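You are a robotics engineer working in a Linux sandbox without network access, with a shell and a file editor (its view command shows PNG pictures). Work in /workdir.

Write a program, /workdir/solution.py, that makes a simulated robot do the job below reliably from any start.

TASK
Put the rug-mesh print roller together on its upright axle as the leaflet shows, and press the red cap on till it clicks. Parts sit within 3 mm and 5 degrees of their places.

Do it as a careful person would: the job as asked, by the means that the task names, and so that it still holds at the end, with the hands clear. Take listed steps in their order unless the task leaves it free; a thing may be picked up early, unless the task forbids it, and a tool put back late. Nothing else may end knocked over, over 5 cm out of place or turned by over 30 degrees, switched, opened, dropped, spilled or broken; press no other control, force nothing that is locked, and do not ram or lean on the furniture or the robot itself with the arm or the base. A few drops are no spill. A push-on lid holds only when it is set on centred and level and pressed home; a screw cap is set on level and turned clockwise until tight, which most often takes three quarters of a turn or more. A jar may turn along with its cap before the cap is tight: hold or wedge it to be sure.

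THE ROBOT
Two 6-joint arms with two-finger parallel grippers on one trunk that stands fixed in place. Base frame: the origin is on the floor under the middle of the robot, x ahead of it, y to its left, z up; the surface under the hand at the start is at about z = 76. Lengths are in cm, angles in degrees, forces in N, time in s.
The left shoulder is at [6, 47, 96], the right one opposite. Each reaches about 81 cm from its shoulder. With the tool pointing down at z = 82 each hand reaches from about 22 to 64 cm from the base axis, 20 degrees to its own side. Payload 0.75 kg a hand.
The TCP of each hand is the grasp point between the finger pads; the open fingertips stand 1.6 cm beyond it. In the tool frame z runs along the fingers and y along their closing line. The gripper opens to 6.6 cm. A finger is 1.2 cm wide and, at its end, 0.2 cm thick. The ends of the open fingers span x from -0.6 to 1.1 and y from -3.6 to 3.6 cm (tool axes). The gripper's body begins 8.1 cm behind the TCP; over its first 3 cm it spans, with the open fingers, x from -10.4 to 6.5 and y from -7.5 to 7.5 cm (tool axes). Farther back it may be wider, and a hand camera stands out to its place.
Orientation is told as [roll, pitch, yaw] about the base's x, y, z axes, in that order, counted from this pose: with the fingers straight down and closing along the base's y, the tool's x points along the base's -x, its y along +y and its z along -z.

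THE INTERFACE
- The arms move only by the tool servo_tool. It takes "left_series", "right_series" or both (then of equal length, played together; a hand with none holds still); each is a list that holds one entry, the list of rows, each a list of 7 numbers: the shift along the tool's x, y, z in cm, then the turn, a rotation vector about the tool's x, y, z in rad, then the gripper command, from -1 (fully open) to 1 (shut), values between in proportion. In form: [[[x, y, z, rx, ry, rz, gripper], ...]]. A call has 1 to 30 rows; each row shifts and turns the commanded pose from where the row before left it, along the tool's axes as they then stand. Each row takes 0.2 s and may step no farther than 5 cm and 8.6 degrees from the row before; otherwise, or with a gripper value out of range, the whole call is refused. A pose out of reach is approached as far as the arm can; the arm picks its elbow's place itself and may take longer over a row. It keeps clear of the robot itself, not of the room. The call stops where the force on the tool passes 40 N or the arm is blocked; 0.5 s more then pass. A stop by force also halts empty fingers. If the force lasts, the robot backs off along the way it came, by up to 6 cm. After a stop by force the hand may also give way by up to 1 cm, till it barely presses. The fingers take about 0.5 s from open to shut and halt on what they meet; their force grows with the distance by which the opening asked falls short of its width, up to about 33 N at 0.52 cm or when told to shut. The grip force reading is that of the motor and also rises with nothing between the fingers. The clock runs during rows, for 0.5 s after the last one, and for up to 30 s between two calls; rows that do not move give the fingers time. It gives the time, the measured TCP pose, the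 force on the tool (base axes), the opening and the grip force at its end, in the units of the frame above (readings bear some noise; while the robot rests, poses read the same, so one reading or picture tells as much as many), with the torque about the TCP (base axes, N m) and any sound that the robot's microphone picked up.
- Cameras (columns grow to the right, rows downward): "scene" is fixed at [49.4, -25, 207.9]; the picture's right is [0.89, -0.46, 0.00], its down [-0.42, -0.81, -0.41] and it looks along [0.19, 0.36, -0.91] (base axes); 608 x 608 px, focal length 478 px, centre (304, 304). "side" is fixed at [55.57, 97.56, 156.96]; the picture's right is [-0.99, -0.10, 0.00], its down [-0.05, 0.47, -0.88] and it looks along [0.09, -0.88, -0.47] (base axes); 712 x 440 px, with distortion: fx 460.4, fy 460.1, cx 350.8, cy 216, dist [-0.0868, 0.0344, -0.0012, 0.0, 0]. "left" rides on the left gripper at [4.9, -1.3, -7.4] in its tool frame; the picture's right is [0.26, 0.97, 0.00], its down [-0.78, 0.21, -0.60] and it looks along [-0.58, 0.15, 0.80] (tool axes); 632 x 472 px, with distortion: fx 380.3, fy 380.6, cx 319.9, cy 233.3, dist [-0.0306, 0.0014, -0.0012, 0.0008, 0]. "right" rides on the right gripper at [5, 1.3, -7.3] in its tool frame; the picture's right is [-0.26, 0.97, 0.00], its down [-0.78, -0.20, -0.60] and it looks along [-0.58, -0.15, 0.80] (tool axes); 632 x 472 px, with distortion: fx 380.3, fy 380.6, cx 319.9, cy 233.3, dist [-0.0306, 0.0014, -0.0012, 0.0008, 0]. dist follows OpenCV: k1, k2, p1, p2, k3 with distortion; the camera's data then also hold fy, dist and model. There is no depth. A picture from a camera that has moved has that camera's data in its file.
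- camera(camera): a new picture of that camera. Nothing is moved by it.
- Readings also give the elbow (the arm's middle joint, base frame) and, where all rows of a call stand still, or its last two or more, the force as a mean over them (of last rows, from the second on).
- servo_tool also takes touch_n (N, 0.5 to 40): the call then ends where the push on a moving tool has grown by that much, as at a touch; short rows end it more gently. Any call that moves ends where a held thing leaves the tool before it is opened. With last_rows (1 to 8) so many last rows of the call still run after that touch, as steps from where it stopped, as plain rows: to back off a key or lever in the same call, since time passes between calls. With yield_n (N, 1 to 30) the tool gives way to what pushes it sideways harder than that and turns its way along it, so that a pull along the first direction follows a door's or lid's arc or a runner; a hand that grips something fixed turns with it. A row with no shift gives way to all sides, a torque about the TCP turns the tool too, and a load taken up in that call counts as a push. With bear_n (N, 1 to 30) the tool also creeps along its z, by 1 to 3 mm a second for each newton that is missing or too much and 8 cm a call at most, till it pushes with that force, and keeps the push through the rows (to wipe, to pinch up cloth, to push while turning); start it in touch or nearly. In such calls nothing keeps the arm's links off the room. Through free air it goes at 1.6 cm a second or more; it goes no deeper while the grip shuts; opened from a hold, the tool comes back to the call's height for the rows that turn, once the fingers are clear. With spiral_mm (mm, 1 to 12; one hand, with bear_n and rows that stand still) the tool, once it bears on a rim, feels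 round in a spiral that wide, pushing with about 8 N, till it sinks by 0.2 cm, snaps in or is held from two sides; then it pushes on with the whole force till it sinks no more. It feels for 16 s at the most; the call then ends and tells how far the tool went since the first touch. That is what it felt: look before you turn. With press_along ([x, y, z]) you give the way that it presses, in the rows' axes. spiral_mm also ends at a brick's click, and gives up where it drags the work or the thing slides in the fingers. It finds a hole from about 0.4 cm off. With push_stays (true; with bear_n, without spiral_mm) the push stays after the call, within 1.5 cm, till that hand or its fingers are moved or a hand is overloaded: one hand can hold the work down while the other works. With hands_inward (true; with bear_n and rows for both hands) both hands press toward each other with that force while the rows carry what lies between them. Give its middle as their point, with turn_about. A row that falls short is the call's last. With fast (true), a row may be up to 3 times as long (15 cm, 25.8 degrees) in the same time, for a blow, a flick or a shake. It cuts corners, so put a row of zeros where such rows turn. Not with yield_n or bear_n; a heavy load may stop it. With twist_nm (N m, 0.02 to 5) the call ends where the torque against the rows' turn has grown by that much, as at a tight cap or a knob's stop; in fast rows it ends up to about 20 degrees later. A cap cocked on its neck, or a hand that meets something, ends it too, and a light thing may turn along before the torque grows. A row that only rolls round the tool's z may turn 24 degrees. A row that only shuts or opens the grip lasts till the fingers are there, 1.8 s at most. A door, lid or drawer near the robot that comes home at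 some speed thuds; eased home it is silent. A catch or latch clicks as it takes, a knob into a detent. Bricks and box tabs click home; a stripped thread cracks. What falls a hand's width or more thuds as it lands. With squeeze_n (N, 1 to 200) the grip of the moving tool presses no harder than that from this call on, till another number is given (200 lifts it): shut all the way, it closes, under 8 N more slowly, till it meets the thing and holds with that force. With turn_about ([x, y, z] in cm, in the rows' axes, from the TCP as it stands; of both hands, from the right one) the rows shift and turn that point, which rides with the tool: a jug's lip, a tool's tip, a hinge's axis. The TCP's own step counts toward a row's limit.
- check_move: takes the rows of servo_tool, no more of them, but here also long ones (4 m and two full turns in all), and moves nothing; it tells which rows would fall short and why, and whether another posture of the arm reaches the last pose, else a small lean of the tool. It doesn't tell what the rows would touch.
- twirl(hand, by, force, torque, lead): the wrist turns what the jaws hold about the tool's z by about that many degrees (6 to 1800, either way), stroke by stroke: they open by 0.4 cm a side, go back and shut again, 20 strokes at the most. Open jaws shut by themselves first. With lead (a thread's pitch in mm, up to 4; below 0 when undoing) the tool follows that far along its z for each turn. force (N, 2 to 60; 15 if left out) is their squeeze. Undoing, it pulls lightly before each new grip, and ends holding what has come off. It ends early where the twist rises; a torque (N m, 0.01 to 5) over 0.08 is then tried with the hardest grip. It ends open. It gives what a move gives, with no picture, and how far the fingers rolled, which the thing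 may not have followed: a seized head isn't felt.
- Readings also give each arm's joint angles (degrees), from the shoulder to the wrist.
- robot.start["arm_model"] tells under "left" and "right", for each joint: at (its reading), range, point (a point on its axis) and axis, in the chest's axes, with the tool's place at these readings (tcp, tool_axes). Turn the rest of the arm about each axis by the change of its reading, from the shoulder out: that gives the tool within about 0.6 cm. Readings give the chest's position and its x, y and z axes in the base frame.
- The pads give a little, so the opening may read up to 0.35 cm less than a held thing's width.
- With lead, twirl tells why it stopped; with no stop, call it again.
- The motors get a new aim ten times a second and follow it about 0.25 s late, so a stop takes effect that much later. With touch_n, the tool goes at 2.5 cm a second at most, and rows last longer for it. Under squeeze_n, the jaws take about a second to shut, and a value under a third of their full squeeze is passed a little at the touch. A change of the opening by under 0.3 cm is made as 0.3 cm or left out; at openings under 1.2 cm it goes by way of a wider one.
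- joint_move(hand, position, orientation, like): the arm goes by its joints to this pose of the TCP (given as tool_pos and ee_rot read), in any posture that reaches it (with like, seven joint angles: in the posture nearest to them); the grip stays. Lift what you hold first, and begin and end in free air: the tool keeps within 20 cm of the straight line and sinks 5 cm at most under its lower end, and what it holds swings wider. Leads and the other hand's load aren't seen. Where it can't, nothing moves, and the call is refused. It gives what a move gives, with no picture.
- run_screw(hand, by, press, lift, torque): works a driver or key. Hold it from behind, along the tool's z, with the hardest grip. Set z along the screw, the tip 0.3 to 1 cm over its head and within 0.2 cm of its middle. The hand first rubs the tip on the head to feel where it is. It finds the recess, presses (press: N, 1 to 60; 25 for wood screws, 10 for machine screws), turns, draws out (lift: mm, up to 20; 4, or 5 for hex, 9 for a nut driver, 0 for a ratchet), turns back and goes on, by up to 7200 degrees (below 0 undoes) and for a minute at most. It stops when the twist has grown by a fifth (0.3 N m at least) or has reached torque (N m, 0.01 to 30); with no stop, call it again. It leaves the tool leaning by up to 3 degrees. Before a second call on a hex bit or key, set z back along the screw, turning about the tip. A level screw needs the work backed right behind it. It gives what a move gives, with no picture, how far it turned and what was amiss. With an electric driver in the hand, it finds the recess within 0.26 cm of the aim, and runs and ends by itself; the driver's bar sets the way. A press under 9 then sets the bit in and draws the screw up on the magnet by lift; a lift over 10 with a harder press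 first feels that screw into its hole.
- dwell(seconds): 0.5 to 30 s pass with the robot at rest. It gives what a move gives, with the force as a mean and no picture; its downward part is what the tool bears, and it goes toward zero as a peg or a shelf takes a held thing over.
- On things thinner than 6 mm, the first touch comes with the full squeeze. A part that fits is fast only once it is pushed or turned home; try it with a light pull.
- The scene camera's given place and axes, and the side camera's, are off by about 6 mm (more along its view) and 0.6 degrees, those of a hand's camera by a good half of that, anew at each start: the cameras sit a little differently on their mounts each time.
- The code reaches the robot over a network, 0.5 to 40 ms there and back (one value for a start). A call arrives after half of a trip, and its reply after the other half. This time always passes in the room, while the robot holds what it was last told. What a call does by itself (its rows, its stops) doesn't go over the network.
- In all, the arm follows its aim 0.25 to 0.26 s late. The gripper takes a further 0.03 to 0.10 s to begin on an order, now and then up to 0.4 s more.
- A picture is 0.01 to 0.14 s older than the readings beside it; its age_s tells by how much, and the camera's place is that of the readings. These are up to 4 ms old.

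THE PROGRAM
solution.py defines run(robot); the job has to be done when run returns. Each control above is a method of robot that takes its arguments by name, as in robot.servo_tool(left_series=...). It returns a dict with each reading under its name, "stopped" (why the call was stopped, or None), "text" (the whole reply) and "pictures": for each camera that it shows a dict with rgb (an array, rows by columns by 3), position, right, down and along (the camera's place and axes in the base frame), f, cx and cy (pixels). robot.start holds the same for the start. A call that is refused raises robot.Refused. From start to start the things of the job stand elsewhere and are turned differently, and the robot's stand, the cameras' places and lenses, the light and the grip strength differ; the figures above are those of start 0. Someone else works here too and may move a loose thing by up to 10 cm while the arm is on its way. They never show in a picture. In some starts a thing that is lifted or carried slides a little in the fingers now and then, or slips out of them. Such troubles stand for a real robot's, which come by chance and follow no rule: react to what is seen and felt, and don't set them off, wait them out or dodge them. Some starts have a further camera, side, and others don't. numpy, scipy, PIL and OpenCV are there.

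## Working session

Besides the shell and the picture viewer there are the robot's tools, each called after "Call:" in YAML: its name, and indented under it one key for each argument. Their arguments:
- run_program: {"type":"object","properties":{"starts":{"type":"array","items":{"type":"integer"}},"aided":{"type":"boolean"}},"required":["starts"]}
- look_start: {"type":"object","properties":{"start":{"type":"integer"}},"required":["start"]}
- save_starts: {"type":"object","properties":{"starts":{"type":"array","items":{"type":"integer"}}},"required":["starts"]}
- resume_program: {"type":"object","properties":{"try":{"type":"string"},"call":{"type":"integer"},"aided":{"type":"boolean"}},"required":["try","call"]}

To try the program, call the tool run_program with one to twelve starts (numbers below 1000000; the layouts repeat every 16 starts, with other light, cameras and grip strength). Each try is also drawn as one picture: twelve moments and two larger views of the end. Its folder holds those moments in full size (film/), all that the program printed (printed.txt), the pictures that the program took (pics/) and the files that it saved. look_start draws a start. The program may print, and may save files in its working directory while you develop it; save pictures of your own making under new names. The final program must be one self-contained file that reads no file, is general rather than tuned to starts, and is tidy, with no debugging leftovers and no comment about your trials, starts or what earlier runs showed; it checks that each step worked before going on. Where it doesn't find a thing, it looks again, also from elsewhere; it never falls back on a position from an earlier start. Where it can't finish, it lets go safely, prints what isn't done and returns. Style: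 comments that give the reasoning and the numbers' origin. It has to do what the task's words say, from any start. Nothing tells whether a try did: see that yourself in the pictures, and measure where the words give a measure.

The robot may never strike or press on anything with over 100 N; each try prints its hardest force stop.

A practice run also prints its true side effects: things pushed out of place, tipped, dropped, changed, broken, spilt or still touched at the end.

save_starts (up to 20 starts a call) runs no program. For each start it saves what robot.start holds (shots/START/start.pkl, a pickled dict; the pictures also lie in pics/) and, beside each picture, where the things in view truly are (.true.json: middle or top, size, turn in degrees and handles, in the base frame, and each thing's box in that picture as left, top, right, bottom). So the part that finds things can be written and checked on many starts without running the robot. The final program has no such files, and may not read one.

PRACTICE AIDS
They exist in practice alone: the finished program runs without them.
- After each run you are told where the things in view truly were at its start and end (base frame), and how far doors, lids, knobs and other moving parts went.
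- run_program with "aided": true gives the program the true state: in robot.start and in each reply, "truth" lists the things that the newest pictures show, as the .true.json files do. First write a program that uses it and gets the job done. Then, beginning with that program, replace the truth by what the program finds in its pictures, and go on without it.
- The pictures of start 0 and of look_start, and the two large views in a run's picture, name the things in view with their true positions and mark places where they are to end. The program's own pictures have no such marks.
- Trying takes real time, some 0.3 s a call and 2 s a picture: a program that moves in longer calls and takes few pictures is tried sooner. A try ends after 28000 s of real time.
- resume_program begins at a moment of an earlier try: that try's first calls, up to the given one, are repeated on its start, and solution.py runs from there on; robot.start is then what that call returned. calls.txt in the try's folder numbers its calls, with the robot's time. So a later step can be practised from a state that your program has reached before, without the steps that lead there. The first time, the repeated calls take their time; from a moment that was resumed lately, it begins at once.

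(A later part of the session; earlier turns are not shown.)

```bash
cd /workdir && cat src/h_hand.py src/i_plan.py
```

```text
# ---------------------------------------------------------------- moving an arm

class Trouble(Exception):
    """A step did not work; the job may try again in another way."""


class Hand(Arm):
    """An arm that moves to true poses. Each joint rests short of its aim by its friction, so the
    aim is set beyond the goal by a lag, one for each direction, that is learned on the way."""

    SAG = np.array([[0, 1.13, -0.5, 0, 0, 0], [0, -0.031, 0.02, 0, -0.03, 0]]) * DEG
    FRICTION = np.array([[0.2, -0.19, 0.27, 0.1, 0.05, 0.27], [0, 0.0175, 0, 0, 0, 0]]) * DEG

    def __init__(self, robot, name):
        super().__init__(name, robot.start)
        self.robot, self.readings = robot, robot.start
        self.aim = self.read_pose(robot.start)
        self.offset = np.zeros(6)
        self.opening = OPEN
        self.held = None
        self.axle = AXLE.copy()

    @property
    def joints(self):
        return inverse(self.read_pose(self.readings))

    @property
    def tool(self):
        return self.tool_at(self.joints)

    @property
    def gap(self):
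        return self.readings[self.name + "_finger_gap"]

    def balls(self, gap=None):
        """The outline of the gripper with what it holds."""
        found = [gripper_balls(self.side, self.gap if gap is None else gap)]
        if self.held:
            found.append(part_balls(self.held.shape, self.held.frame))
        return [np.concatenate(field) for field in zip(*found)]

    def strain(self, tools):
        """How awkward these poses are for the arm; infinite within some degrees of its limits."""
        q = np.moveaxis(self.joints_for(tools), -1, 0) / DEG
        cost = ((np.maximum(75 - q[2], 0) / 22) ** 2 + (q[3] / 40) ** 2
                + (np.maximum(35 - q[4], 0) / 15) ** 2 + (q[5] / 100) ** 2)
        possible = ((q[1] < 66) & (q[2] > 38) & (q[2] < 150) & (abs(q[3]) < 100)
                    & (q[4] > 14) & (q[4] < 121) & (abs(q[5]) < 165))
        return np.where(possible, cost, np.inf)

    def slack(self, joints):
        """By how much the aims lead these joints at the middle of their friction, and that friction."""
        levers = forward(joints)[1]
        return (self.offset + self.SAG[0] + self.SAG[1] * levers,
                np.maximum(self.FRICTION[0] + self.FRICTION[1] * levers, 0.05 * DEG))

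    def send(self, aims, rest=1, **options):
        """Play aims for the tool's pose as rows, followed by rows that stand still."""
        rows, grip = [], 1 - 2 * self.opening / OPEN
        for goal in aims:
            start = self.aim
            count = int(max(norm(goal[:3, 3] - start[:3, 3]) / 4.8, norm(turn_between(start, goal)) / (8.3 * DEG))) + 1
            for k in range(count):
                after = blend(start, goal, (k + 1) / count)
                rows.append([*(inv(self.aim) @ after)[:3, 3], *turn_between(self.aim, after).round(9), grip])
                self.aim = after
        rows = np.array(rows + [[0] * 6 + [grip]] * rest, float).tolist()
        for first in range(0, len(rows), 30):
            self.readings = self.robot.servo_tool(**{self.name + "_series": [rows[first:first + 30]]}, **options)
            if self.readings["stopped"]:
                raise Trouble("the %s arm was stopped: %s" % (self.name, self.readings["stopped"]))

    def learn(self, before):
        """Correct the offsets by how the joints have followed their aims since they stood at before."""
        joints = self.joints
        sag, friction = self.slack(joints)
        lead, went = inverse(self.aim) - joints - sag, joints - before
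        expected = np.where(abs(went) > 0.1 * DEG, np.sign(went) * friction, np.clip(lead, -friction, friction))
        self.offset += [0.6, 0.6, 0.6, 1, 1, 1] * (lead - expected)

    def follow(self, path):
        """Go through these joint angles."""
        sag, friction = self.slack(path)
        leads = [np.clip((inverse(self.aim) - self.joints - sag[0]) / friction[0], -1, 1)]
        for move in np.diff(np.vstack([self.joints, path]), axis=0):
            leads.append(np.clip(leads[-1] + move / (0.05 * DEG), -1, 1))
        self.send(forward(path + sag + friction * leads[1:])[0])
        self.learn(self.joints)

    def step(self, goal, point, learn=True):
        """One move that takes a point in the tool frame towards goal; returns what is then missing.

        Rows that turn make the wrist stray by some tenths of a degree, so the aim is only
        shifted, by the least that gets there when each joint sticks within its friction.
        """
        before = self.joints
        sag, friction = self.slack(before)
        shift = turned(self.board, goal - placed(self.tool, point))
        for size in (0.3, 0.1, 0.03, 0.01):
            shifts = shift + size * lattice(*[np.arange(-4, 5)] * 3)
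            aims = inverse(shifted(self.aim, shifts)) - sag
            missing = goal - placed(self.tool_at(np.clip(before, aims - friction, aims + friction)), point)
            shift = shifts[(norm(missing * [1, 1, 0.5]) ** 2 + 0.002 * norm(shifts) ** 2).argmin()]
        self.send([shifted(self.aim, shift)])
        if learn:
            self.learn(before)
        missing = goal - placed(self.tool, point)
        dbg('step', missing=missing, goal=goal, shift=shift, offset=self.offset.copy())  #DBG
        return missing

    def home_in(self, goal, point, tolerance, tries=6):
        """Correct till the point is within tolerance sideways; its height matters less."""
        missing = goal - placed(self.tool, point)
        for _ in range(tries):
            if norm(missing * [1, 1, 0.3]) < tolerance:
                break
            missing = self.step(goal, point)
        return norm(missing[:2])

    def glide(self, goal, point, stride, learn=True):
        """Take the point straight to goal in short strides; False if something is in the way."""
        way = goal - placed(self.tool, point)
        count = int(norm(way) / stride) + 1
        for k in range(count):
            if self.step(goal + ((k + 1) / count - 1) * way, point, learn) @ unit(way) > 0.5 and k > 0:
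                return False
        return True

    def route(self, start, goal, stride):
        """Joint angles from pose to pose: by the joints, but with the height changing evenly."""
        ends = self.joints_for(np.array([start, goal]))
        count = int(max(norm(goal[:3, 3] - start[:3, 3]), 22 * abs(ends[1] - ends[0]).max()) / stride) + 1
        tools = self.tool_at(np.linspace(*ends, count + 1))
        tools[:, 2, 3] = np.linspace(start[2, 3], goal[2, 3], count + 1)
        return tools[1:]

    def travel(self, goal, parts):
        """Go up, across and down to a pose, no higher than it takes to clear everything."""
        start, balls = self.tool, self.balls()
        ends = np.array([start, goal])
        lowest = (placed(ends[:, None], balls[0])[..., 2] - balls[1]).min(1)
        enough = min(1.5, clearance(balls, ends, parts).min() - 0.15)
        # A part that was moved unseen stands 7 cm high at most; short ways need not mind that.
        short = norm((goal - start)[:2, 3]) < 3 and norm(turn_between(start, goal)) < 15 * DEG
        best = None
        for level in ([0] if short else []) + list(np.arange(8.5, 18, 1.5)):
            tops = shifted(ends, np.maximum(level - lowest, 0)[:, None] * UP)
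            legs = [(a, b) for a, b in zip([start, *tops], [*tops, goal]) if abs(a - b).max() > 1e-6]
            room = min([clearance(balls, self.route(*leg, 1.2), parts).min() for leg in legs] + [9])
            if best is None or (room > best[0] + 0.1 and (self.joints_for(tops)[:, 2] > 25 * DEG).all()):
                best = room, legs
            if best[0] >= enough:
                break
        if best[0] < min(enough, 0.3):
            raise Trouble("no free way for the %s hand" % self.name)
        if best[1]:
            # Each leg ends with a row that stands still, so that the corners aren't cut.
            legs = [self.route(*leg, 2.5 if self.held else 3.5) for leg in best[1]]
            self.follow(self.joints_for(np.concatenate([part for leg in legs for part in (leg, leg[-1:])][:-1])))

    def park(self, parts):
        """Rest the hand at its own side, out of the other's way and out of the scene camera's sight."""
        rest = pose(attitude(-self.side * 25 * DEG, 0), [26, self.side * 38, TABLE_HEIGHT + 27])
        goal = inv(self.board) @ rest
        if norm((goal - self.tool)[:3, 3]) > 5:
            self.travel(goal, parts)

    def set_fingers(self, opening, **options):
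        self.opening = opening
        self.send([], rest=3, **options)

    def picture(self):
        view = self.view(self.robot.camera(camera=self.name)["pictures"][self.name], self.readings)
        dbg('view', view=view, hand=self)  #DBG
        return view

    def heading_to(self, point):
        offset = point - self.root(self.errors)[:3, 3]
        return np.arctan2(offset[1], offset[0])

    def viewpoint(self, point, distance, heading, lean, parts, margin=1.5):
        """The free pose nearest to the wish that shows a point between the fingertips, or None."""
        changes = lattice(np.arange(-60, 61, 12.0), np.arange(-20, 31, 10.0), [0, -3, 4])
        sight = placed(self.mount(), unit([0, -0.2, 1]) * (distance + changes[:, 2:]))
        rotations = attitude(heading + changes[:, 0] * DEG, lean + changes[:, 1] * DEG)
        tools = pose(rotations, point - turned(rotations, sight))
        eyes = (tools @ self.mount())[:, :3, 3]
        rays = point + np.linspace(2.5, 10, 11)[:, None] * unit(eyes - point)[:, None]
        hidden = room_distance(rays, [part for part in parts if norm(part.centre - point) > 1]).min(1) < 0.3
        cost = ((changes / [20, 14, 3]) ** 2).sum(1) + 0.3 * self.strain(tools) + 6 * hidden
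        cost[clearance(self.balls(OPEN), tools, parts) < margin] = np.inf
        return tools[cost.argmin()] if cost.min() < np.inf else None

    def look(self, point, distance, heading, lean, parts, margin=1.5):
        """A list with the view of a point, or an empty one if the hand cannot get there."""
        tool = self.viewpoint(np.asarray(point, float), distance, heading, lean, parts, margin)
        if tool is None:
            return []
        if self.opening < OPEN:
            self.set_fingers(OPEN)
        self.travel(tool, parts)
        self.send([], rest=1)
        return [self.picture()]


# ---------------------------------------------------------------- choosing grips

HEADINGS = np.arange(0, 360, 10) * DEG
RISES = np.array([0.4, 0.9, 1.5, 2.2, 3, 4, 5, 6.5, 8])

Grasp = namedtuple("Grasp", "cost hand tool opening way_out direct")
Landing = namedtuple("Landing", "cost frame drop")


def grip_pose(shape, lean):
    """The tool's pose in a part's frame for a grip across it, leaning against its axis."""
    back = 0.5 * abs(np.sin(lean))
    # The fingertips' lower corners stay 0.15 cm above a flat part's foot. A tall part is taken
    # a little above its middle, so that it hangs and the camera sees both its ends.
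    height = 0.8 if shape.half > 2 else 0.15 - shape.half + back * np.cos(lean) + 0.48 * abs(np.sin(lean))
    rotation = attitude(0, lean)
    return pose(rotation, height * UP - (TIP - back) * rotation[:, 2])


def tightness(room):
    return np.where(room > 0.12, 8 * np.maximum(0.55 - room, 0), np.inf)


def landing(hand, shape, hold, seat, parts, lift, drops):
    """The best way round to lower a held part, from lift cm up, till its middle is at seat.

    Where the gripper has no room that far down, it lets go up to drops cm above.
    """
    frames = pose(spin(2, HEADINGS), seat)
    tools = frames @ inv(hold)
    cost = (hand.strain(tools) + hand.strain(shifted(tools, lift * UP))) / 2
    good = np.argsort(cost)[:min(14, np.isfinite(cost).sum())]
    if not len(good):
        return Landing(np.inf, None, 0)
    balls = gripper_balls(hand.side, 2 * shape.radius + 0.8)
    room = clearance(balls, shifted(tools[good, None], RISES[:, None] * UP), parts)
    room = np.minimum.accumulate(room[:, ::-1], 1)[:, ::-1]
    drop = RISES - RISES[0]
    total = cost[good, None] + tightness(room - 0.2 * (drop > 0)) + np.where(drop <= drops, 0.7 * drop, np.inf)
    k, level = np.unravel_index(total.argmin(), total.shape)
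    return Landing(total[k, level], frames[good[k]], drop[level])


def free_spot(hand, shape, hold, parts, hands):
    """The best place on the board to stand a held part, for a hand that reaches the axle to take it."""
    spots = lattice(np.arange(-6, 6.1, 1.5), np.arange(-21, 21.1, 1.5), [BOARD[2] + shape.half])
    column = spots[:, None] * [1, 1, 0] + np.array([1.5, 3, 6])[:, None] * UP
    around = column[:, :, None] + ring(12) * (shape.radius + 1.2)
    free = room_distance(np.concatenate([column[:, :, None], around], 2), parts).min((1, 2)) > 0.55
    crowd = np.maximum(6 - room_distance(spots * [1, 1, 0] + 8 * UP, parts), 0)

    def easiest(hand, points, hold):
        return hand.strain(pose(spin(2, HEADINGS), points[..., None, :]) @ inv(hold)).min(-1)

    usual = inv(grip_pose(shape, 25 * DEG))
    again = np.min([easiest(other, spots, usual) + easiest(other, AXLE + 13 * UP, usual) for other in hands], 0)
    cost = np.where(free, again + easiest(hand, spots, hold) + 0.3 * crowd + 0.02 * spots[:, 0] ** 2, np.inf)
    best = Landing(np.inf, None, 0)
    for k in np.argsort(cost)[:min(4, np.isfinite(cost).sum())]:
        found = landing(hand, shape, hold, spots[k], parts, 8, 0)
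        best = min(best, found._replace(cost=(found.cost + cost[k]) / 2), key=lambda option: option.cost)
    return best


def choose_grasp(hands, part, others, seat, takers=None):
    """The best grip on a part: one that can go straight to seat on the axle, else one to move it by."""
    shape, best = part.shape, None
    frames = [part.frame]
    if part.kind != "cap":
        frames.append(part.frame @ pose(spin(1, np.pi), np.zeros(3)))
    frames = (np.array(frames)[:, None] @ pose(spin(2, HEADINGS), np.zeros(3))).reshape(-1, 4, 4)
    for hand in takers or hands:
        for lean in np.array([22, 30, 14, 45, 5, -10, -30, -45, 60, -60]) * DEG:
            tools = frames @ grip_pose(shape, lean)
            cost = hand.strain(tools) + 0.3 * hand.strain(shifted(tools, 9 * UP)) + ((lean / DEG - 22) / 25) ** 2
            good = np.nonzero((tools[:, 2, 2] < -0.3) & (cost < (best.cost if best else np.inf)))[0]
            if not len(good):
                continue
            options = []
            for play in (1.4, 0.7):
                balls = gripper_balls(hand.side, 2 * shape.radius + play)
                for way in (UP + 0 * tools[good, :3, 2], -tools[good, :3, 2]):
                    path = shifted(tools[good, None], np.r_[0, RISES][:, None] * way[:, None])
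                    room = clearance(balls, path, others)
                    room = np.where(room[:, 0] > 0.05, room[:, 1:].min(1), 0)
                    room = np.minimum(room, 0.25 + clearance(balls, path[:, :1], [part])[:, 0])
                    carried = clearance(part_balls(shape, inv(grip_pose(shape, lean))), path[:, 2:], others).min(1)
                    total = cost[good] + tightness(room) + np.where(carried > -0.1, 0, np.inf) + 0.3 * len(options)
                    k = total.argmin()
                    options.append(Grasp(total[k], hand, tools[good[k]], 2 * shape.radius + play, way[k], False))
            grasp = min(options, key=lambda option: option.cost)
            if grasp.cost >= (best.cost if best else np.inf):
                continue
            hold, onward = inv(grip_pose(shape, lean)), np.inf
            if seat is not None and 10 * DEG < lean < 35 * DEG:
                onward = landing(hand, shape, hold, seat, others, AXLE_TOP + 1.5 + shape.half - seat[2], 5).cost
                grasp = grasp._replace(direct=bool(onward < 6))
            if not grasp.direct:
                onward = 4 + free_spot(hand, shape, hold, others, hands).cost
            if grasp.cost + onward < (best.cost if best else np.inf):
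                best = grasp._replace(cost=grasp.cost + onward)
    return best
```

```bash
cd /workdir && cat src/j_job.py; cat dev/build.py dev/wrap.py dev/lib.py
```

```text
# ---------------------------------------------------------------- the job

STEPS = [("disc", 3.05), ("core", 6.45), ("sleeve", 6.4), ("disc", 9.85), ("cap", 11.0)]
SQUEEZE = {"disc": 20, "core": 20, "sleeve": 12, "cap": 30}
SPOTS = lattice(np.arange(-15, 22, 0.5), np.arange(-34, 34, 0.5), [0])


class Job:
    def __init__(self, robot):
        self.robot = robot
        self.hands = [Hand(robot, name) for name in ("left", "right")]
        self.loose, self.stack = [], []

    def parts(self, but=None):
        return [part for part in self.loose + self.stack if part is not but]

    def stack_top(self):
        return max([COLLAR_TOP] + [part.centre[2] + part.shape.half for part in self.stack])

    def use(self, hand):
        for other in self.hands:
            if other is not hand:
                other.park(self.parts())

    def locate_board(self):
        for hand in self.hands:
            hand.board = pose(np.eye(3), [42, 0, TABLE_HEIGHT])
            hand.park([])
        board, support = find_board(scene_view(self.robot.camera(camera="scene")["pictures"]["scene"]))
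        say('board', board[:3, 3], support)  #DBG
        if support < 0.5:
            raise Trouble("the board was not found")
        for hand in self.hands:
            hand.board = board

    def calibrate(self, hand):
        self.use(hand)
        views = []
        for x, y, turn, lean, distance in [(0, 16, 41, -5, 33), (0, 12, 0, -15, 29), (0, 10, -49, 5, 34),
                                           (0, 6, -6, 5, 38), (-2, 0, 49, 20, 33)]:
            point = np.array([x, y * np.sign(hand.root(hand.errors)[1, 3]), BOARD[2]])
            views += hand.look(point, distance, hand.heading_to(point) + hand.side * turn * DEG, lean * DEG, [], 4)
        found = hand.calibrate(views)
        say('cal', hand.name, found.support)  #DBG
        close = self.axle_views(hand, [(-25, 15, 21), (25, 15, 21), (0, 22, 17)])
        found = hand.polish(views + close, [8, 5, 3, 2])
        say('cal', hand.name, found.support)  #DBG
        self.measure_axle(hand, close, 0.3)
        return views + close

    def axle_views(self, hand, wishes):
        point = AXLE + 8 * UP
        return [view for turn, lean, distance in wishes
                for view in hand.look(point, distance, hand.heading_to(point) + turn * DEG, lean * DEG, self.parts())]

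    def measure_axle(self, hand, views, spread):
        found = fit(lambda x: [axle_seen_in(view, x, self.stack_top()) for view in views],
                    hand.axle, [spread] * 3, [6, 4, 3, 2])
        say('axle', hand.name, found.x, found.support, found.seen)  #DBG
        hand.axle = found.x

    def take_stock(self, views):
        self.loose = []
        for kind in SHAPES:
            wanted = sum(step[0] == kind for step in STEPS[len(self.stack):])
            for part in search(kind, views, SPOTS) if wanted else []:
                if wanted and part.merit > 0.4 and all(norm(part.centre - other.centre) > 1 for other in self.parts()):
                    self.loose.append(part)
                    wanted -= 1
        say('stock', *[(p.kind, p.centre, p.merit) for p in self.loose])  #DBG

    def inspect(self, hand, part):
        heading = hand.heading_to(part.centre)
        views = [view for turn in (-30, 30)
                 for view in hand.look(part.centre, 19, heading + turn * DEG, 8 * DEG, self.parts())]
        seen = refine(part, views, (20, 14, 10, 6, 4, 3, 2))
        say('inspect', part.kind, seen.centre, seen.axis, seen.merit)  #DBG
        if seen.merit < 0.45:
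            raise Trouble("the %s is not where it was" % part.kind)
        part.frame = seen.frame

    def pick(self, grasp, part):
        hand, shape = grasp.hand, part.shape
        rise = 3 + shape.half
        hand.set_fingers(grasp.opening)
        hand.travel(shifted(grasp.tool, rise * grasp.way_out), self.parts())
        hand.home_in(shifted(grasp.tool, rise * grasp.way_out), TIP * UP, 0.15)
        seen = refine(part, [hand.picture()], (8, 6, 4, 3, 2), 0.15, 2 * DEG)
        say('pregrasp', seen.centre - part.centre, seen.merit)  #DBG
        if seen.merit < 0.4:
            raise Trouble("the %s is not where it was" % part.kind)
        tool = shifted(grasp.tool, seen.centre - part.centre)
        part.frame = seen.frame
        if not hand.glide(shifted(tool, 0.5 * grasp.way_out), TIP * UP, 1.5):
            raise Trouble("something is in the way of the fingers")
        hand.step(tool, TIP * UP)
        hand.home_in(tool, TIP * UP, 0.06, 4)
        say('at grip', (tool - hand.tool)[:3, 3], turn_between(tool, hand.tool) / DEG)  #DBG
        hand.opening = 0
        hand.send([], rest=8, squeeze_n=SQUEEZE[part.kind])
        say('gap', hand.gap, hand.readings[hand.name + '_grip_force'])  #DBG
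        hold = inv(hand.tool) @ part.frame
        if hold[2, 2] > 0 and part.kind != "cap":
            hold = hold @ pose(spin(1, np.pi), np.zeros(3))
        hand.held = Part(part.kind, pose(along(hold[:3, 2] * [1, 0, 1]), hold[:3, 3] * [1, 0, 1]))
        self.loose.remove(part)
        hand.glide(shifted(hand.tool, 3 * grasp.way_out), TIP * UP, 1.5)
        self.check_hold(hand)

    def check_hold(self, hand):
        view = hand.picture()
        seen = refine(Part(hand.held.kind, view.tool @ hand.held.frame), [view], (16, 10, 6, 4, 3, 2), 0.3, 8 * DEG)
        hold = inv(view.tool) @ seen.frame
        say('hold', hold[:3, 3], (hold - hand.held.frame)[:3, 3], (hold - hand.held.frame)[:3, 2] / DEG, seen.merit, hand.gap)  #DBG
        if seen.merit < 0.4:
            raise Trouble("the %s is not in the hand" % hand.held.kind)
        hand.held.frame = hold
        view.cover(placed(seen.frame, part_balls(seen.shape, np.eye(4))[0]), 6)
        return view

    def thread(self, hand, height):
        part, shape = hand.held, hand.held.shape
        plan = landing(hand, shape, part.frame, AXLE + height * UP, self.parts(), AXLE_TOP + 1.5 + shape.half - height, 5)
        entry = self.stack_top() if part.kind == "sleeve" else AXLE_TOP
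        say('landing', plan.cost, plan.drop)  #DBG

        def aim(level):
            """Tool pose that has the part's foot at this level on the axle, and that foot."""
            return (pose(plan.frame[:3, :3], hand.axle + (level + shape.half) * UP) @ inv(part.frame),
                    placed(part.frame, -shape.half * UP))

        hand.travel(aim(AXLE_TOP + 2)[0], self.parts())
        hand.home_in(*aim(AXLE_TOP + 2), 0.1)
        self.measure_axle(hand, [self.check_hold(hand)], 0.1)
        hand.glide(*aim(entry + 0.6), 1.0)
        say('home', hand.home_in(*aim(entry + 0.6), 0.04))  #DBG
        self.check_hold(hand)
        went = hand.glide(*aim(entry - 0.8 if part.kind != "cap" else entry - 0.5), 0.25, False)
        say('entered', went, placed(hand.tool, aim(0)[1]) - hand.axle, hand.readings[hand.name + '_contact_force'])  #DBG
        self.check_hold(hand)
        if part.kind == "cap":
            down = hand.aim[2, :3] * -1
            hand.readings = self.robot.servo_tool(**{hand.name + "_series": [[[0] * 6 + [1]] * 15]},
                                                  bear_n=25, press_along=down.tolist())
            say(hand.readings["text"])  #DBG
        else:
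            went = hand.glide(*aim(height - shape.half + plan.drop + 0.1), 0.8, False)
        say('lowered', went, placed(hand.tool, aim(0)[1]) - hand.axle, hand.readings[hand.name + '_contact_force'])  #DBG
        self.check_hold(hand)
        self.let_go(hand, AXLE_TOP + 1.5)
        self.stack.append(Part(part.kind, pose(np.eye(3), AXLE + height * UP)))
        views = self.axle_views(hand, [(-25, 22, 18), (25, 22, 18)])
        seen = refine(self.stack[-1], views)
        say('seated', seen.centre - self.stack[-1].centre, seen.axis, seen.merit)  #DBG

    def let_go(self, hand, level):
        hand.set_fingers(min(2 * hand.held.shape.radius + 1.0, OPEN))
        hand.held = None
        tool = hand.tool
        hand.follow(hand.joints_for(hand.route(tool, shifted(tool, (level - placed(tool, TIP * UP)[2]) * UP), 1.5)))

    def set_down(self, hand):
        part = hand.held
        plan = free_spot(hand, part.shape, part.frame, self.parts(), self.hands)
        foot = placed(part.frame, -part.shape.half * UP)
        hand.travel(shifted(plan.frame, 2 * UP) @ inv(part.frame), self.parts())
        self.check_hold(hand)
        hand.glide(shifted(plan.frame, 0.05 * UP) @ inv(part.frame), foot, 0.5)
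        self.let_go(hand, BOARD[2] + 2 * part.shape.half + 1.5)
        self.loose.append(Part(part.kind, plan.frame))

    def mount(self, kind, height):
        seat = AXLE + height * UP
        for _ in range(3):
            options = [(choose_grasp(self.hands, part, self.parts(part), seat), part)
                       for part in self.loose if part.kind == kind]
            grasp, part = min([option for option in options if option[0]], key=lambda option: option[0].cost)
            hand = grasp.hand
            self.use(hand)
            self.inspect(hand, part)
            grasp = choose_grasp(self.hands, part, self.parts(part), seat, [hand])
            say('grasp', kind, hand.name, grasp.cost, grasp.opening, grasp.direct)  #DBG
            self.pick(grasp, part)
            if grasp.direct:
                return self.thread(hand, height)
            self.set_down(hand)

    def assemble(self):
        self.locate_board()
        self.take_stock([view for hand in self.hands for view in self.calibrate(hand)])
        for kind, height in STEPS:
            self.mount(kind, height)
        self.use(None)


def run(robot):
    Job(robot).assemble()
import glob,sys
src=''.join(open(f).read() for f in sorted(glob.glob('/workdir/src/[a-y]_*.py')))
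if 'final' in sys.argv: src=''.join(l for l in src.splitlines(True) if not l.rstrip().endswith('#DBG'))
else:
    for f in sys.argv[1:]: src+=open(f).read()
    src+=open('/workdir/dev/wrap.py').read()
compile(src,'solution.py','exec'); open('/workdir/solution.py','w').write(src); print(len(src.splitlines()),'lines')


# ---- development wrapper
import pickle as _pickle, time as _time, traceback as _tb
CALLS, NOTES, LINES = [], [], []
def _fmt(a):
    if isinstance(a, (float, np.floating)): return '%.2f' % a
    if isinstance(a, np.ndarray): return '[' + ' '.join(_fmt(float(x)) for x in a.ravel()) + ']'
    if isinstance(a, (tuple, list)): return '(' + ' '.join(map(_fmt, a)) + ')'
    return str(a)
def say(*a):
    LINES.append('%3d %s' % (len(CALLS), ' '.join(map(_fmt, a))))
def dbg(tag, **k):
    if tag == 'view':
        h = k['hand']; k['view'].index = len(CALLS) - 1
        k = dict(hand=h.name, errors=h.errors.copy(), board=h.board, hue=h.board_hue.copy(), axle=h.axle.copy(),
                 readings={a: b for a, b in h.readings.items() if a not in ('pictures', 'text', 'arm_model')},
                 held=h.held and (h.held.kind, h.held.frame.copy()))
    NOTES.append((len(CALLS), tag, k))
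class _Logged:
    def __init__(s, robot): s._r = robot; s.start = robot.start; s.Refused = robot.Refused
    def __getattr__(s, name):
        def call(**k):
            r = getattr(s._r, name)(**k); CALLS.append((name, k, r)); return r
        return call
_run = run
def run(robot):
    t0 = _time.time(); c0 = _time.process_time()
    try: _run(_Logged(robot))
    except Exception:
        LINES.append(_tb.format_exc()); print(_tb.format_exc()[-500:])
    finally:
        say('calls', len(CALLS), 'pics', sum(c[0] == 'camera' for c in CALLS), 'real', _time.time() - t0, 'cpu', _time.process_time() - c0)
        print(LINES[-1])
        open('notes.txt', 'w').write('\n'.join(LINES) + '\n')
        _pickle.dump(dict(start=robot.start, calls=CALLS, notes=NOTES), open('log.pkl', 'wb'))
import glob,pickle,sys,time,json,os
for _f in sorted(glob.glob('/workdir/src/[a-y]_*.py')): exec(compile(open(_f).read(),_f,'exec'))
np.set_printoptions(linewidth=200,suppress=True,precision=3)
def grid(ims,n):
    ims=list(ims)
    while len(ims)%n: ims.append(ims[0]*0)
    return np.vstack([np.hstack(ims[i:i+n]) for i in range(0,len(ims),n)])
def save(path,rgb): cv2.imwrite(path,np.ascontiguousarray(np.clip(rgb,0,255).astype(np.uint8)[:,:,::-1]))
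def draw(im,uv,col=(255,0,255),s=1,r=0):
    for u,v in np.reshape(uv,(-1,2)):
        u=int(round((u+.5)*s-.5));v=int(round((v+.5)*s-.5))
        if 0<=u<im.shape[1] and 0<=v<im.shape[0]: im[max(v-r,0):v+r+1,max(u-r,0):u+r+1]=col
def crop(view,centre,half,s,marks=(),gain=None):
    c=np.round(centre).astype(int); M=np.array([[s,0,(-c[0]+half+.5)*s-.5],[0,s,(-c[1]+half+.5)*s-.5]],float)
    im=cv2.warpAffine(view.rgb,M,(int(2*half*s),int(2*half*s)),flags=cv2.INTER_CUBIC)
    if gain: im=im*gain/np.percentile(im,98)
    im=np.clip(im,0,255).astype(np.uint8)
    for uv,col in marks: draw(im,np.reshape(uv,(-1,2))-c+half,col,s)
    return im
def load(run): return pickle.load(open(f'/workdir/runs/{run}/log.pkl','rb'))
RUNS=['003_start3','003_start6']+['006_start%d'%i for i in (1,2,4,5,7,8,10,12,13,14,15)]
def calibrated(run,h,L=None):
    L=L or load(run); B,x=pickle.load(open('/workdir/tmp/cal.pkl','rb'))[run,h]
    a=Arm(h,L['start']); a.board=B; a.errors=x
    E=[e for e in L['log'] if e['tag']=='pic' and e['cam']==h]; V=[a.view(e['pic'],e['r']) for e in E]
    a.board_hue[:]=np.median(np.concatenate([board_hues(v) for v in V]),0)
    for v,e in zip(V,E): v.name=e['name']
    return a,V
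KIND={'roller end disc':'disc','wooden roller core':'core','mesh roller sleeve':'sleeve','red axle cap':'cap'}
def true_parts(truth,b=None):
    if b is None: b=[t for t in truth if t['name']=='roller project board'][0]['centre']
    return [(KIND[t['name']],np.array(t['centre'])-[b[0],b[1],76],t) for t in truth if t['name'] in KIND]
def rect(v,origin,ex,ey,nx,ny,s):
    u=np.arange(int(nx*s))/s; w=np.arange(int(ny*s))/s
    P=np.array(origin,float)+u[None,:,None]*np.array(ex,float)+w[:,None,None]*np.array(ey,float)
    return v.sample(v.rgb,v.pixels(P)).clip(0,255).astype(np.uint8)
def dbg(*a,**k): pass
exec(open('/workdir/dev/wrap.py').read().split('CALLS, NOTES')[1].split('\n',1)[1].split('def say')[0])
def say(*a): print(*map(_fmt,a))
def view_of(L,index):
    k=[k for n,t,k in L['notes'] if t=='view' and n==index+1][0]
    last=k
    if not k['errors'].any(): last=[q for n,t,q in L['notes'] if t=='view' and q['hand']==k['hand']][-1]
    a=Arm(k['hand'],L['start']); a.board=last['board']; a.errors=last['errors']; a.board_hue=last['hue']
    v=a.view(L['calls'][index][2]['pictures'][k['hand']],k['readings']); v.note=k; v.arm=a; v.index=index
    return v
def view_indices(L): return [n-1 for n,t,k in L['notes'] if t=='view']
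def plot(path,panels,W=1300,H=160):
    ims=[]; cols=[(200,0,0),(0,0,220),(0,150,0),(0,0,0)]
    for series in panels:
        im=np.full((H,W,3),255,np.uint8); lo=min(np.min(s) for s in series); hi=max(np.max(s) for s in series)+1e-9
        for s,c in zip(series,cols):
            P=np.c_[50+np.arange(len(s))*(W-60)/len(s),H-8-(np.array(s)-lo)/(hi-lo)*(H-16)].astype(np.int32)
            cv2.polylines(im,[P],False,c,1,cv2.LINE_AA)
            for p in P: cv2.circle(im,tuple(map(int,p)),1,c,-1)
        cv2.putText(im,'%.2f'%hi,(0,14),0,.4,(0,0,0)); cv2.putText(im,'%.2f'%lo,(0,H-4),0,.4,(0,0,0)); im[-1]=128; ims.append(im)
    save(path,np.vstack(ims))
```

View /workdir/start0/pics/000_scene.png

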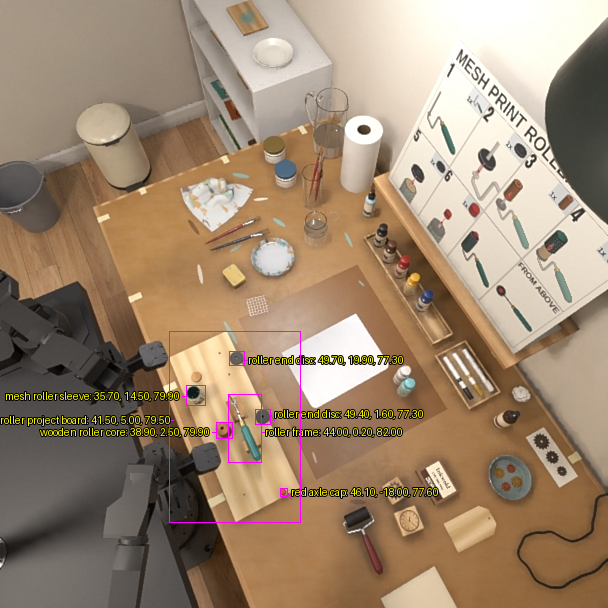

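```bash
cd /workdir && cat runs/007_start3/notes.txt; ls runs/007_start3 | head -20; cat dev/plan.py; cat dev/exp5.py; cat runs/008_start0/notes.txt | head -60
```

```text
  3 board [39.32 -5.59 76.00] 1.00
 18 cal left [0.97 0.97 0.96 0.96 0.96 0.92]
 27 cal left [0.98 0.97 0.96 0.97 0.96 0.92 0.94 0.96 0.80]
 27 axle left [2.50 3.49 0.03] [0.72 0.82 0.85] [82.00 81.00 82.00]
 43 cal right [0.97 0.98 0.94 0.98 0.93 0.92]
 52 cal right [0.97 0.98 0.94 0.99 0.93 0.92 0.87 0.99 0.97]
 52 axle right [2.50 3.46 0.02] [0.86 0.94 0.92] [81.00 81.00 81.00]
 52 stock (disc [-6.02 20.20 1.30] 0.91) (disc [-4.10 1.18 1.30] 0.89) (core [-1.60 9.18 3.91] 0.92) (sleeve [-4.67 -6.77 3.87] 0.76) (cap [-7.38 -14.72 1.68] 0.87)
 61 inspect disc [-4.11 1.16 1.34] [0.02 0.02 1.00] 0.86
 61 grasp disc right 1.41 5.30 True
 67 pregrasp [-0.01 -0.04 0.02] 0.81
 74 at grip [-0.13 -0.13 -0.16] [0.21 -0.12 -0.04]
 75 gap 3.79 19.90
 79 hold [0.29 -0.00 1.58] [-0.09 -0.00 -0.08] [0.59 0.11 -0.24] 0.70 3.79
 79 landing 0.30 0.00
 86 hold [0.29 -0.00 1.60] [-0.00 0.00 0.01] [0.01 0.10 -0.00] 0.74 3.79
 86 axle right [2.53 3.46 0.02] [0.97] [42.00]
 96 home 0.31
 97 hold [0.29 -0.00 1.60] [-0.00 -0.00 0.00] [0.02 -0.04 -0.01] 0.74 3.79
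104 entered True [0.02 -0.05 10.39] (12.20 11.80 -1.50)
105 hold [0.29 -0.01 1.61] [-0.00 -0.00 0.01] [0.01 0.15 -0.00] 0.74 3.79
115 lowered True [-0.00 -0.03 2.74] (-9.90 -9.60 2.50)
116 hold [0.29 -0.00 1.62] [0.00 0.00 0.01] [0.24 0.07 -0.09] 0.68 3.79
125 seated [0.06 -0.04 0.08] [0.02 0.02 1.00] 0.84
131 inspect core [-1.57 9.19 3.87] [0.01 0.00 1.00] 0.90
131 grasp core right 0.28 4.80 True
134 pregrasp [-0.02 -0.04 0.03] 0.80
139 at grip [0.02 -0.00 0.02] [-0.01 -0.13 -0.17]
140 gap 3.30 18.70
143 hold [0.20 -0.01 1.85] [-0.01 -0.01 -0.04] [0.54 -0.33 -0.31] 0.80 3.30
143 landing 0.08 0.00
151 hold [0.20 -0.02 1.86] [-0.00 -0.00 0.01] [-0.09 -0.01 0.05] 0.78 3.30
151 axle right [2.53 3.41 -0.01] [0.71] [18.00]
159 home 0.03
160 hold [0.21 -0.01 1.83] [0.01 0.00 -0.02] [0.16 0.07 -0.09] 0.75 3.30
166 entered True [-0.11 -0.05 10.19] (-2.40 -3.70 1.10)
167 hold [0.21 -0.02 1.85] [-0.00 -0.00 0.01] [-0.09 -0.02 0.05] 0.81 3.30
176 lowered True [0.01 0.13 3.60] (0.70 1.30 3.10)
177 hold [0.21 -0.02 1.86] [0.01 -0.00 0.01] [-0.74 0.08 0.44] 0.71 3.30
186 seated [0.00 -0.11 0.04] [-0.01 0.00 1.00] 0.82
192 inspect sleeve [-4.62 -6.70 3.87] [-0.03 -0.01 1.00] 0.72
192 grasp sleeve right 0.89 5.44 True
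195 pregrasp [-0.03 -0.08 0.07] 0.68
200 at grip [0.02 0.00 0.02] [0.02 0.20 -0.07]
201 gap 4.08 10.10
205 hold [-0.04 -0.08 2.20] [0.03 -0.08 0.09] [0.17 1.24 -0.03] 0.46 4.08
205 landing 0.74 0.00
213 hold [-0.03 -0.10 2.20] [0.01 -0.02 0.00] [-0.04 0.62 0.03] 0.52 4.08
213 axle right [2.53 3.41 -0.01] [0.00] [0.00]
222 home 0.02
223 hold [-0.05 -0.10 2.22] [-0.02 0.00 0.02] [-0.22 0.12 0.06] 0.51 4.08
229 entered True [0.03 -0.08 8.30] (3.10 3.10 2.50)
230 hold [-0.04 -0.10 2.21] [0.01 -0.00 -0.01] [-0.18 -0.09 0.04] 0.52 4.08
236 lowered True [-0.05 -0.04 3.54] (-10.60 -11.60 1.00)
237 hold [-0.06 -0.11 2.16] [-0.03 -0.01 -0.05] [2.69 0.64 -0.58] 0.47 4.08
246 seated [-0.07 0.01 0.12] [-0.03 -0.01 1.00] 0.70
256 inspect disc [-6.03 20.24 1.38] [0.02 -0.02 1.00] 0.87
256 grasp disc left 2.10 5.30 True
261 pregrasp [0.00 0.00 -0.02] 0.81
264 at grip [-0.03 0.01 0.01] [-0.38 0.49 0.26]
265 gap 3.77 18.60
268 hold [0.04 0.00 1.47] [-0.17 0.00 -0.00] [0.29 0.50 -0.11] 0.74 3.77
268 landing 0.73 0.00
271 hold [0.04 0.01 1.49] [-0.00 0.00 0.01] [0.31 -0.20 -0.12] 0.74 3.77
271 axle left [2.48 3.47 0.03] [0.75] [6.00]
281 home 0.14
282 hold [0.05 0.01 1.49] [0.00 0.00 0.00] [0.08 0.14 -0.03] 0.71 3.77
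288 entered True [0.04 -0.06 10.51] (2.90 -2.80 2.40)
289 hold [0.05 0.01 1.49] [0.00 0.00 0.01] [0.47 0.13 -0.17] 0.62 3.77
291 lowered True [-0.05 -0.04 9.48] (-3.60 2.50 4.90)
292 hold [0.29 -0.02 1.33] [0.24 -0.02 -0.16] [4.83 -0.14 -1.53] 0.53 3.77
301 seated [-0.07 -0.03 -0.07] [-0.10 0.08 0.99] 0.60
308 inspect cap [-7.42 -14.74 1.73] [0.01 0.01 1.00] 0.86
308 grasp cap right 1.85 3.10 True
315 pregrasp [-0.05 -0.01 0.06] 0.78
319 at grip [-0.04 -0.03 0.02] [-0.21 -0.31 0.20]
320 gap 1.60 32.80
324 hold [-0.01 0.00 1.06] [0.09 0.00 0.00] [6.60 1.82 -1.28] 0.67 1.60
324 landing 2.23 0.50
327 hold [-0.01 0.01 1.10] [-0.00 0.00 0.04] [0.89 1.18 -0.07] 0.66 1.60
327 axle right [2.51 3.42 -0.01] [0.81] [20.00]
337 home 0.32
338 hold [0.11 0.03 0.92] [0.12 0.02 -0.18] [0.55 -1.00 -0.11] 0.61 1.60
343 entered True [0.19 0.05 11.01] (10.30 10.20 0.10)
344 hold [0.16 0.05 0.85] [0.04 0.02 -0.07] [0.20 1.54 0.05] 0.64 1.60
345 time_s: 418.9
left_tool_pos: [28.04, 38.95, 102.94]
left_ee_rot: [0.2, 1.3, -25.6]
left_contact_force: [0.5, -0.4, -0.1]
left_mean force: [0.41, -0.7, 0.08]
left_torque: [0.02, -0.02, 0.04]
left_finger_gap: 6.56
left_grip_force: 0.0
left_joint angles: [20.3, -22.4, 0.0, 118.3, -0.3, 85.4, -5.4]
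left_elbow: [0.5, 49.01, 126.01]
right_tool_pos: [44.75, -0.46, 88.25]
right_ee_rot: [3.1, -11.5, 41.8]
right_contact_force: [-3.7, -5.3, 25.5]
right_mean force: [2.91, 3.05, 17.66]
right_torque: [-0.62, 0.3, -0.08]
right_finger_gap: 1.6
right_grip_force: 33.3
right_joint angles: [49.7, 49.4, 0.0, 46.7, 1.6, 72.1, 7.2]
right_elbow: [23.2, -26.72, 111.01]
right joints allow a turn about the tool's z of: [160.0, -180.0]
chest position: [-0.05, -0.01, 96.0]
chest axes: [[1.0, 0.0, 0.0006], [0.0, 1.0, 0.0002], [-0.0006, -0.0002, 1.0]]
heard: snap
345 lowered True [0.58 0.74 10.37] (-3.70 -5.30 25.50)
346 hold [0.21 0.04 0.70] [0.06 -0.01 -0.15] [-0.73 0.19 0.10] 0.65 1.60
356 seated [0.43 0.10 0.15] [0.04 0.07 1.00] 0.73
357 calls 357 pics 67 real 833.59 cpu 79.32
calls.txt
film
film.png
log.pkl
notes.txt
pics
printed.txt
solution.py
exec(open('/workdir/dev/lib.py').read())
class Rb: pass
seats=[('disc',3.05),('core',6.45),('sleeve',6.4),('disc',9.85),('cap',11.0)]
for n in map(int,sys.argv[1:]) if sys.argv[1:] else range(16):
    r=Rb(); r.start=pickle.load(open(f'/workdir/shots/{n}/start.pkl','rb'))
    T=json.load(open(f'/workdir/shots/{n}/pics/000_scene.true.json')); T=T if isinstance(T,list) else T['things']
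    b=[t for t in T if t['name']=='roller project board'][0]['centre']
    hands=[Hand(r,h) for h in ('left','right')]
    for h in hands: h.board=pose(np.eye(3),[b[0],b[1],76])
    loose=[]
    for k,c,t in true_parts(T):
        ax=UP
        if t['tilt']:
            tl=t['tilt']*DEG; d=np.array([np.sign(c[0]),0,0]) if abs(c[1])<24 else np.array([0,np.sign(c[1]),0])
            if t['tilt']>60: d=unit([1,.3,0]) if k!='cap' else unit([.8,.6,0])
            ax=UP*np.cos(tl)+d*np.sin(tl)
        loose.append(Part(k,pose(along(ax),c+[0,0,.02])))
    stack=[]; s='%2d '%n; t0=time.time()
    for k,z in seats:
        seat=AXLE+z*UP
        for rep in range(3):
            G=[(choose_grasp(hands,p,[o for o in loose+stack if o is not p],seat),p) for p in loose if p.kind==k]; G=[g for g in G if g[0]]
            if not G: s+='| %s NONE '%k; break
            g,p=min(G,key=lambda a:a[0].cost); others=[o for o in loose+stack if o is not p]; hold=inv(g.tool)@p.frame
            if hold[2,2]>0 and k!='cap' or (abs(hold[2,2])<1e-3): hold=hold@pose(spin(1,np.pi),np.zeros(3))
            s+='| %s %s c%.1f b%.0f%s%s'%(k,g.hand.name[0],g.cost,np.arctan2(-hold[0,2],-hold[2,2])/DEG,' tight' if g.opening<2*p.shape.radius+1 else '',' ax' if g.way_out[2]<.999 else '')
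            if g.direct:
                l=landing(g.hand,p.shape,hold,seat,others,AXLE_TOP+1.5+p.shape.half-z,5); s+=' d%.1f '%l.drop
                loose.remove(p); stack.append(Part(k,pose(np.eye(3),seat))); break
            l=free_spot(g.hand,p.shape,hold,others,hands); p.frame=l.frame; s+=' ->%.0f,%.0f '%tuple(p.centre[:2])
    print(s,'%.0fs'%(time.time()-t0),flush=True)

def run(robot):
    job = Job(robot)
    for hand in job.hands:
        hand.board = pose(np.eye(3), [41.5, 5, 76]); hand.park([])
    rng = np.random.default_rng(0)
    for hand in job.hands:
        job.use(hand)
        for reach, turn, lean in ((50, 0, 22), (58, 10, 22), (63, 0, 14), (55, -30, 30)):
            head = -hand.side * 40 * DEG
            p = hand.root(hand.errors)[:3, 3] * [1, 1, 0] + reach * np.array([np.cos(head), np.sin(head), 0]) + 21 * UP
            hand.travel(pose(attitude(head + turn * DEG, lean * DEG), p + 3 * UP), [])
            hand.travel(pose(attitude(head + turn * DEG, lean * DEG), p), [])
            goal = placed(pose(attitude(head + turn * DEG, lean * DEG), p), TIP * UP)
            say('arrive', goal - placed(hand.tool, TIP * UP))
            for k in range(2):
                goal = goal + rng.normal(0, .1, 3)
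                say('  home', *[norm(hand.step(goal, TIP * UP)[:2]) for _ in range(3)])
            m = np.array([hand.step(goal - 0.25 * (k + 1) * UP, TIP * UP) for k in range(6)])
            say('  fine', norm(m[:, :2]), m[:, 2])
            m = np.array([hand.step(goal - (1.5 + 0.8 * (k + 1)) * UP, TIP * UP) for k in range(5)])
            say('  coarse', norm(m[:, :2]), m[:, 2], turn_between(hand.tool, pose(attitude(head + turn * DEG, lean * DEG), p)) / DEG)
        p = np.array([55 - 41.5, hand.side * 27 - 5, 6])
        hand.travel(pose(attitude(hand.heading_to(p), 22 * DEG), p), [])
        hand.set_fingers(0)
        for k in range(40):
            hand.send([shifted(hand.aim, -(1 if k < 2 else 0.4) * UP)])
            F = hand.readings[hand.name + '_contact_force']
            say('press', hand.tool[:3, 3], (inverse(hand.aim) - hand.joints - hand.slack(hand.joints)[0]) / DEG, F, hand.readings[hand.name + '_torque'])
            if F[2] > 27: break
        hand.send([shifted(hand.aim, 5 * UP), shifted(hand.aim, 10 * UP)])
        hand.set_fingers(OPEN)
  4 arrive [-0.25 0.07 -0.43]
  7   home 0.10 0.10 0.10
 10   home 0.13 0.14 0.14
 16   fine [0.17 0.15 0.06 0.19 0.04 0.06] [0.16 -0.02 -0.10 -0.27 -0.01 -0.01]
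 21   coarse [0.04 0.07 0.03 0.04 0.11] [-0.12 -0.06 -0.03 0.05 -0.01] [0.02 0.20 -0.19]
 23 arrive [-0.14 0.21 0.07]
 26   home 0.23 0.26 0.03
 29   home 0.13 0.13 0.13
 35   fine [0.07 0.04 0.05 0.09 0.04 0.06] [0.03 -0.08 -0.09 0.18 -0.09 -0.06]
 40   coarse [0.09 0.08 0.06 0.06 0.01] [-0.20 -0.04 -0.03 -0.12 0.19] [0.33 -0.50 -0.19]
 42 arrive [1.40 -1.21 -0.60]
 45   home 1.01 0.85 0.85
 48   home 0.84 0.84 0.95
 54   fine [0.91 0.91 0.42 0.52 0.43 0.50] [0.87 0.81 1.26 1.42 2.02 1.98]
 59   coarse [0.49 0.40 0.23 0.11 0.14] [1.26 0.80 0.13 -0.74 1.94] [0.03 -1.40 -0.29]
 61 arrive [4.62 -3.78 2.13]
 64   home 2.57 1.93 1.37
 67   home 1.10 0.93 1.37
 73   fine [0.31 0.38 0.56 0.06 0.16 0.12] [0.01 -0.38 -0.70 -0.54 -0.83 -1.13]
 78   coarse [0.40 1.43 1.08 0.85 0.68] [-1.10 1.21 0.30 0.54 0.45] [-0.95 -2.56 2.33]
 81 press [18.41 24.13 3.04] [-1.19 -3.41 4.22 0.06 0.04 0.01] (-3.50 0.60 3.00) (0.00 0.17 0.07)
 82 press [18.37 24.14 2.03] [-1.15 -3.63 4.30 -0.19 -0.14 0.06] (-6.50 0.80 5.00) (0.01 0.16 0.03)
 83 press [18.52 24.11 1.99] [-1.17 -3.30 4.15 -0.31 0.19 0.04] (-10.00 3.00 7.20) (0.05 0.20 -0.05)
 84 press [18.82 24.04 1.98] [-1.22 -3.11 4.33 -0.29 0.44 -0.05] (-8.70 2.00 9.50) (0.05 0.22 -0.01)
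 85 press [19.12 23.94 1.99] [-1.15 -2.87 4.42 -0.83 0.78 0.46] (-7.40 1.50 11.60) (0.08 0.16 -0.06)
 86 press [19.33 23.91 2.00] [-1.19 -2.47 4.18 -0.98 1.22 0.45] (-4.00 2.60 14.00) (0.04 0.16 -0.07)
 87 press [19.48 23.87 1.96] [-1.20 -2.02 3.80 -1.11 1.67 0.63] (-6.00 1.80 16.30) (0.14 0.20 -0.07)
 88 press [19.63 23.83 1.97] [-1.21 -1.51 3.41 -1.19 1.95 0.60] (-7.50 2.90 18.30) (0.12 0.24 -0.07)
 89 press [19.89 23.74 1.97] [-1.19 -1.14 3.26 -1.41 2.23 0.97] (-5.70 2.30 20.70) (0.15 0.22 -0.07)
 90 press [20.06 23.68 1.96] [-1.22 -0.58 2.68 -1.32 2.77 0.77] (-9.40 3.50 23.30) (0.14 0.26 -0.07)
 91 press [20.24 23.62 1.96] [-1.20 0.05 2.01 -1.62 3.30 1.05] (-10.20 4.30 25.90) (0.17 0.28 -0.07)
 92 press [20.58 23.51 1.95] [-1.21 0.49 1.70 -1.71 3.69 1.21] (-12.40 4.60 28.20) (0.16 0.31 -0.10)
 97 arrive [-0.02 0.02 -0.21]
100   home 0.03 0.02 0.03
103   home 0.05 0.07 0.05
109   fine [0.28 0.09 0.08 0.12 0.10 0.08] [-0.33 0.04 -0.08 0.15 0.06 -0.05]
114   coarse [0.05 0.02 0.09 0.07 0.04] [0.12 -0.05 0.06 0.03 -0.04] [-0.06 0.50 0.09]
116 arrive [-0.11 -0.12 -0.27]
119   home 0.23 0.10 0.04
122   home 0.04 0.08 0.07
128   fine [0.06 0.20 0.12 0.12 0.07 0.13] [-0.23 -0.16 0.02 0.05 -0.04 0.10]
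133   coarse [0.16 0.16 0.12 0.03 0.05] [-0.05 0.05 -0.09 -0.02 0.03] [-0.08 0.10 -0.19]
135 arrive [0.85 0.85 2.00]
138   home 1.33 1.24 1.23
141   home 1.25 1.25 1.25
147   fine [1.25 1.25 1.07 1.06 0.92 1.00] [2.25 2.00 1.60 1.36 2.05 2.05]
152   coarse [0.96 0.82 0.68 0.68 0.39] [1.60 1.43 1.52 0.71 -0.07] [-0.10 -1.30 0.00]
154 arrive [14.37 10.87 9.82]
157   home 2.11 1.66 0.65
160   home 0.21 0.17 0.17
166   fine [0.21 0.12 0.01 0.84 0.49 0.71] [-0.76 -1.04 -1.53 -1.74 0.42 -0.57]
171   coarse [0.27 0.10 0.20 1.24 0.86] [0.66 -0.08 -1.42 0.32 -0.92] [1.72 -12.04 8.35]
Traceback (most recent call last):
  File "solution.py", line 1272, in run
    try: _run(_Logged(robot))
         ~~~~^^^^^^^^^^^^^^^^
  File "solution.py", line 1235, in run
    hand.travel(pose(attitude(hand.heading_to(p), 22 * DEG), p), [])
    ~~~~~~~~~~~^^^^^^^^^^^^^^^^^^^^^^^^^^^^^^^^^^^^^^^^^^^^^^^^^^^^^
  File "solution.py", line 864, in travel
```

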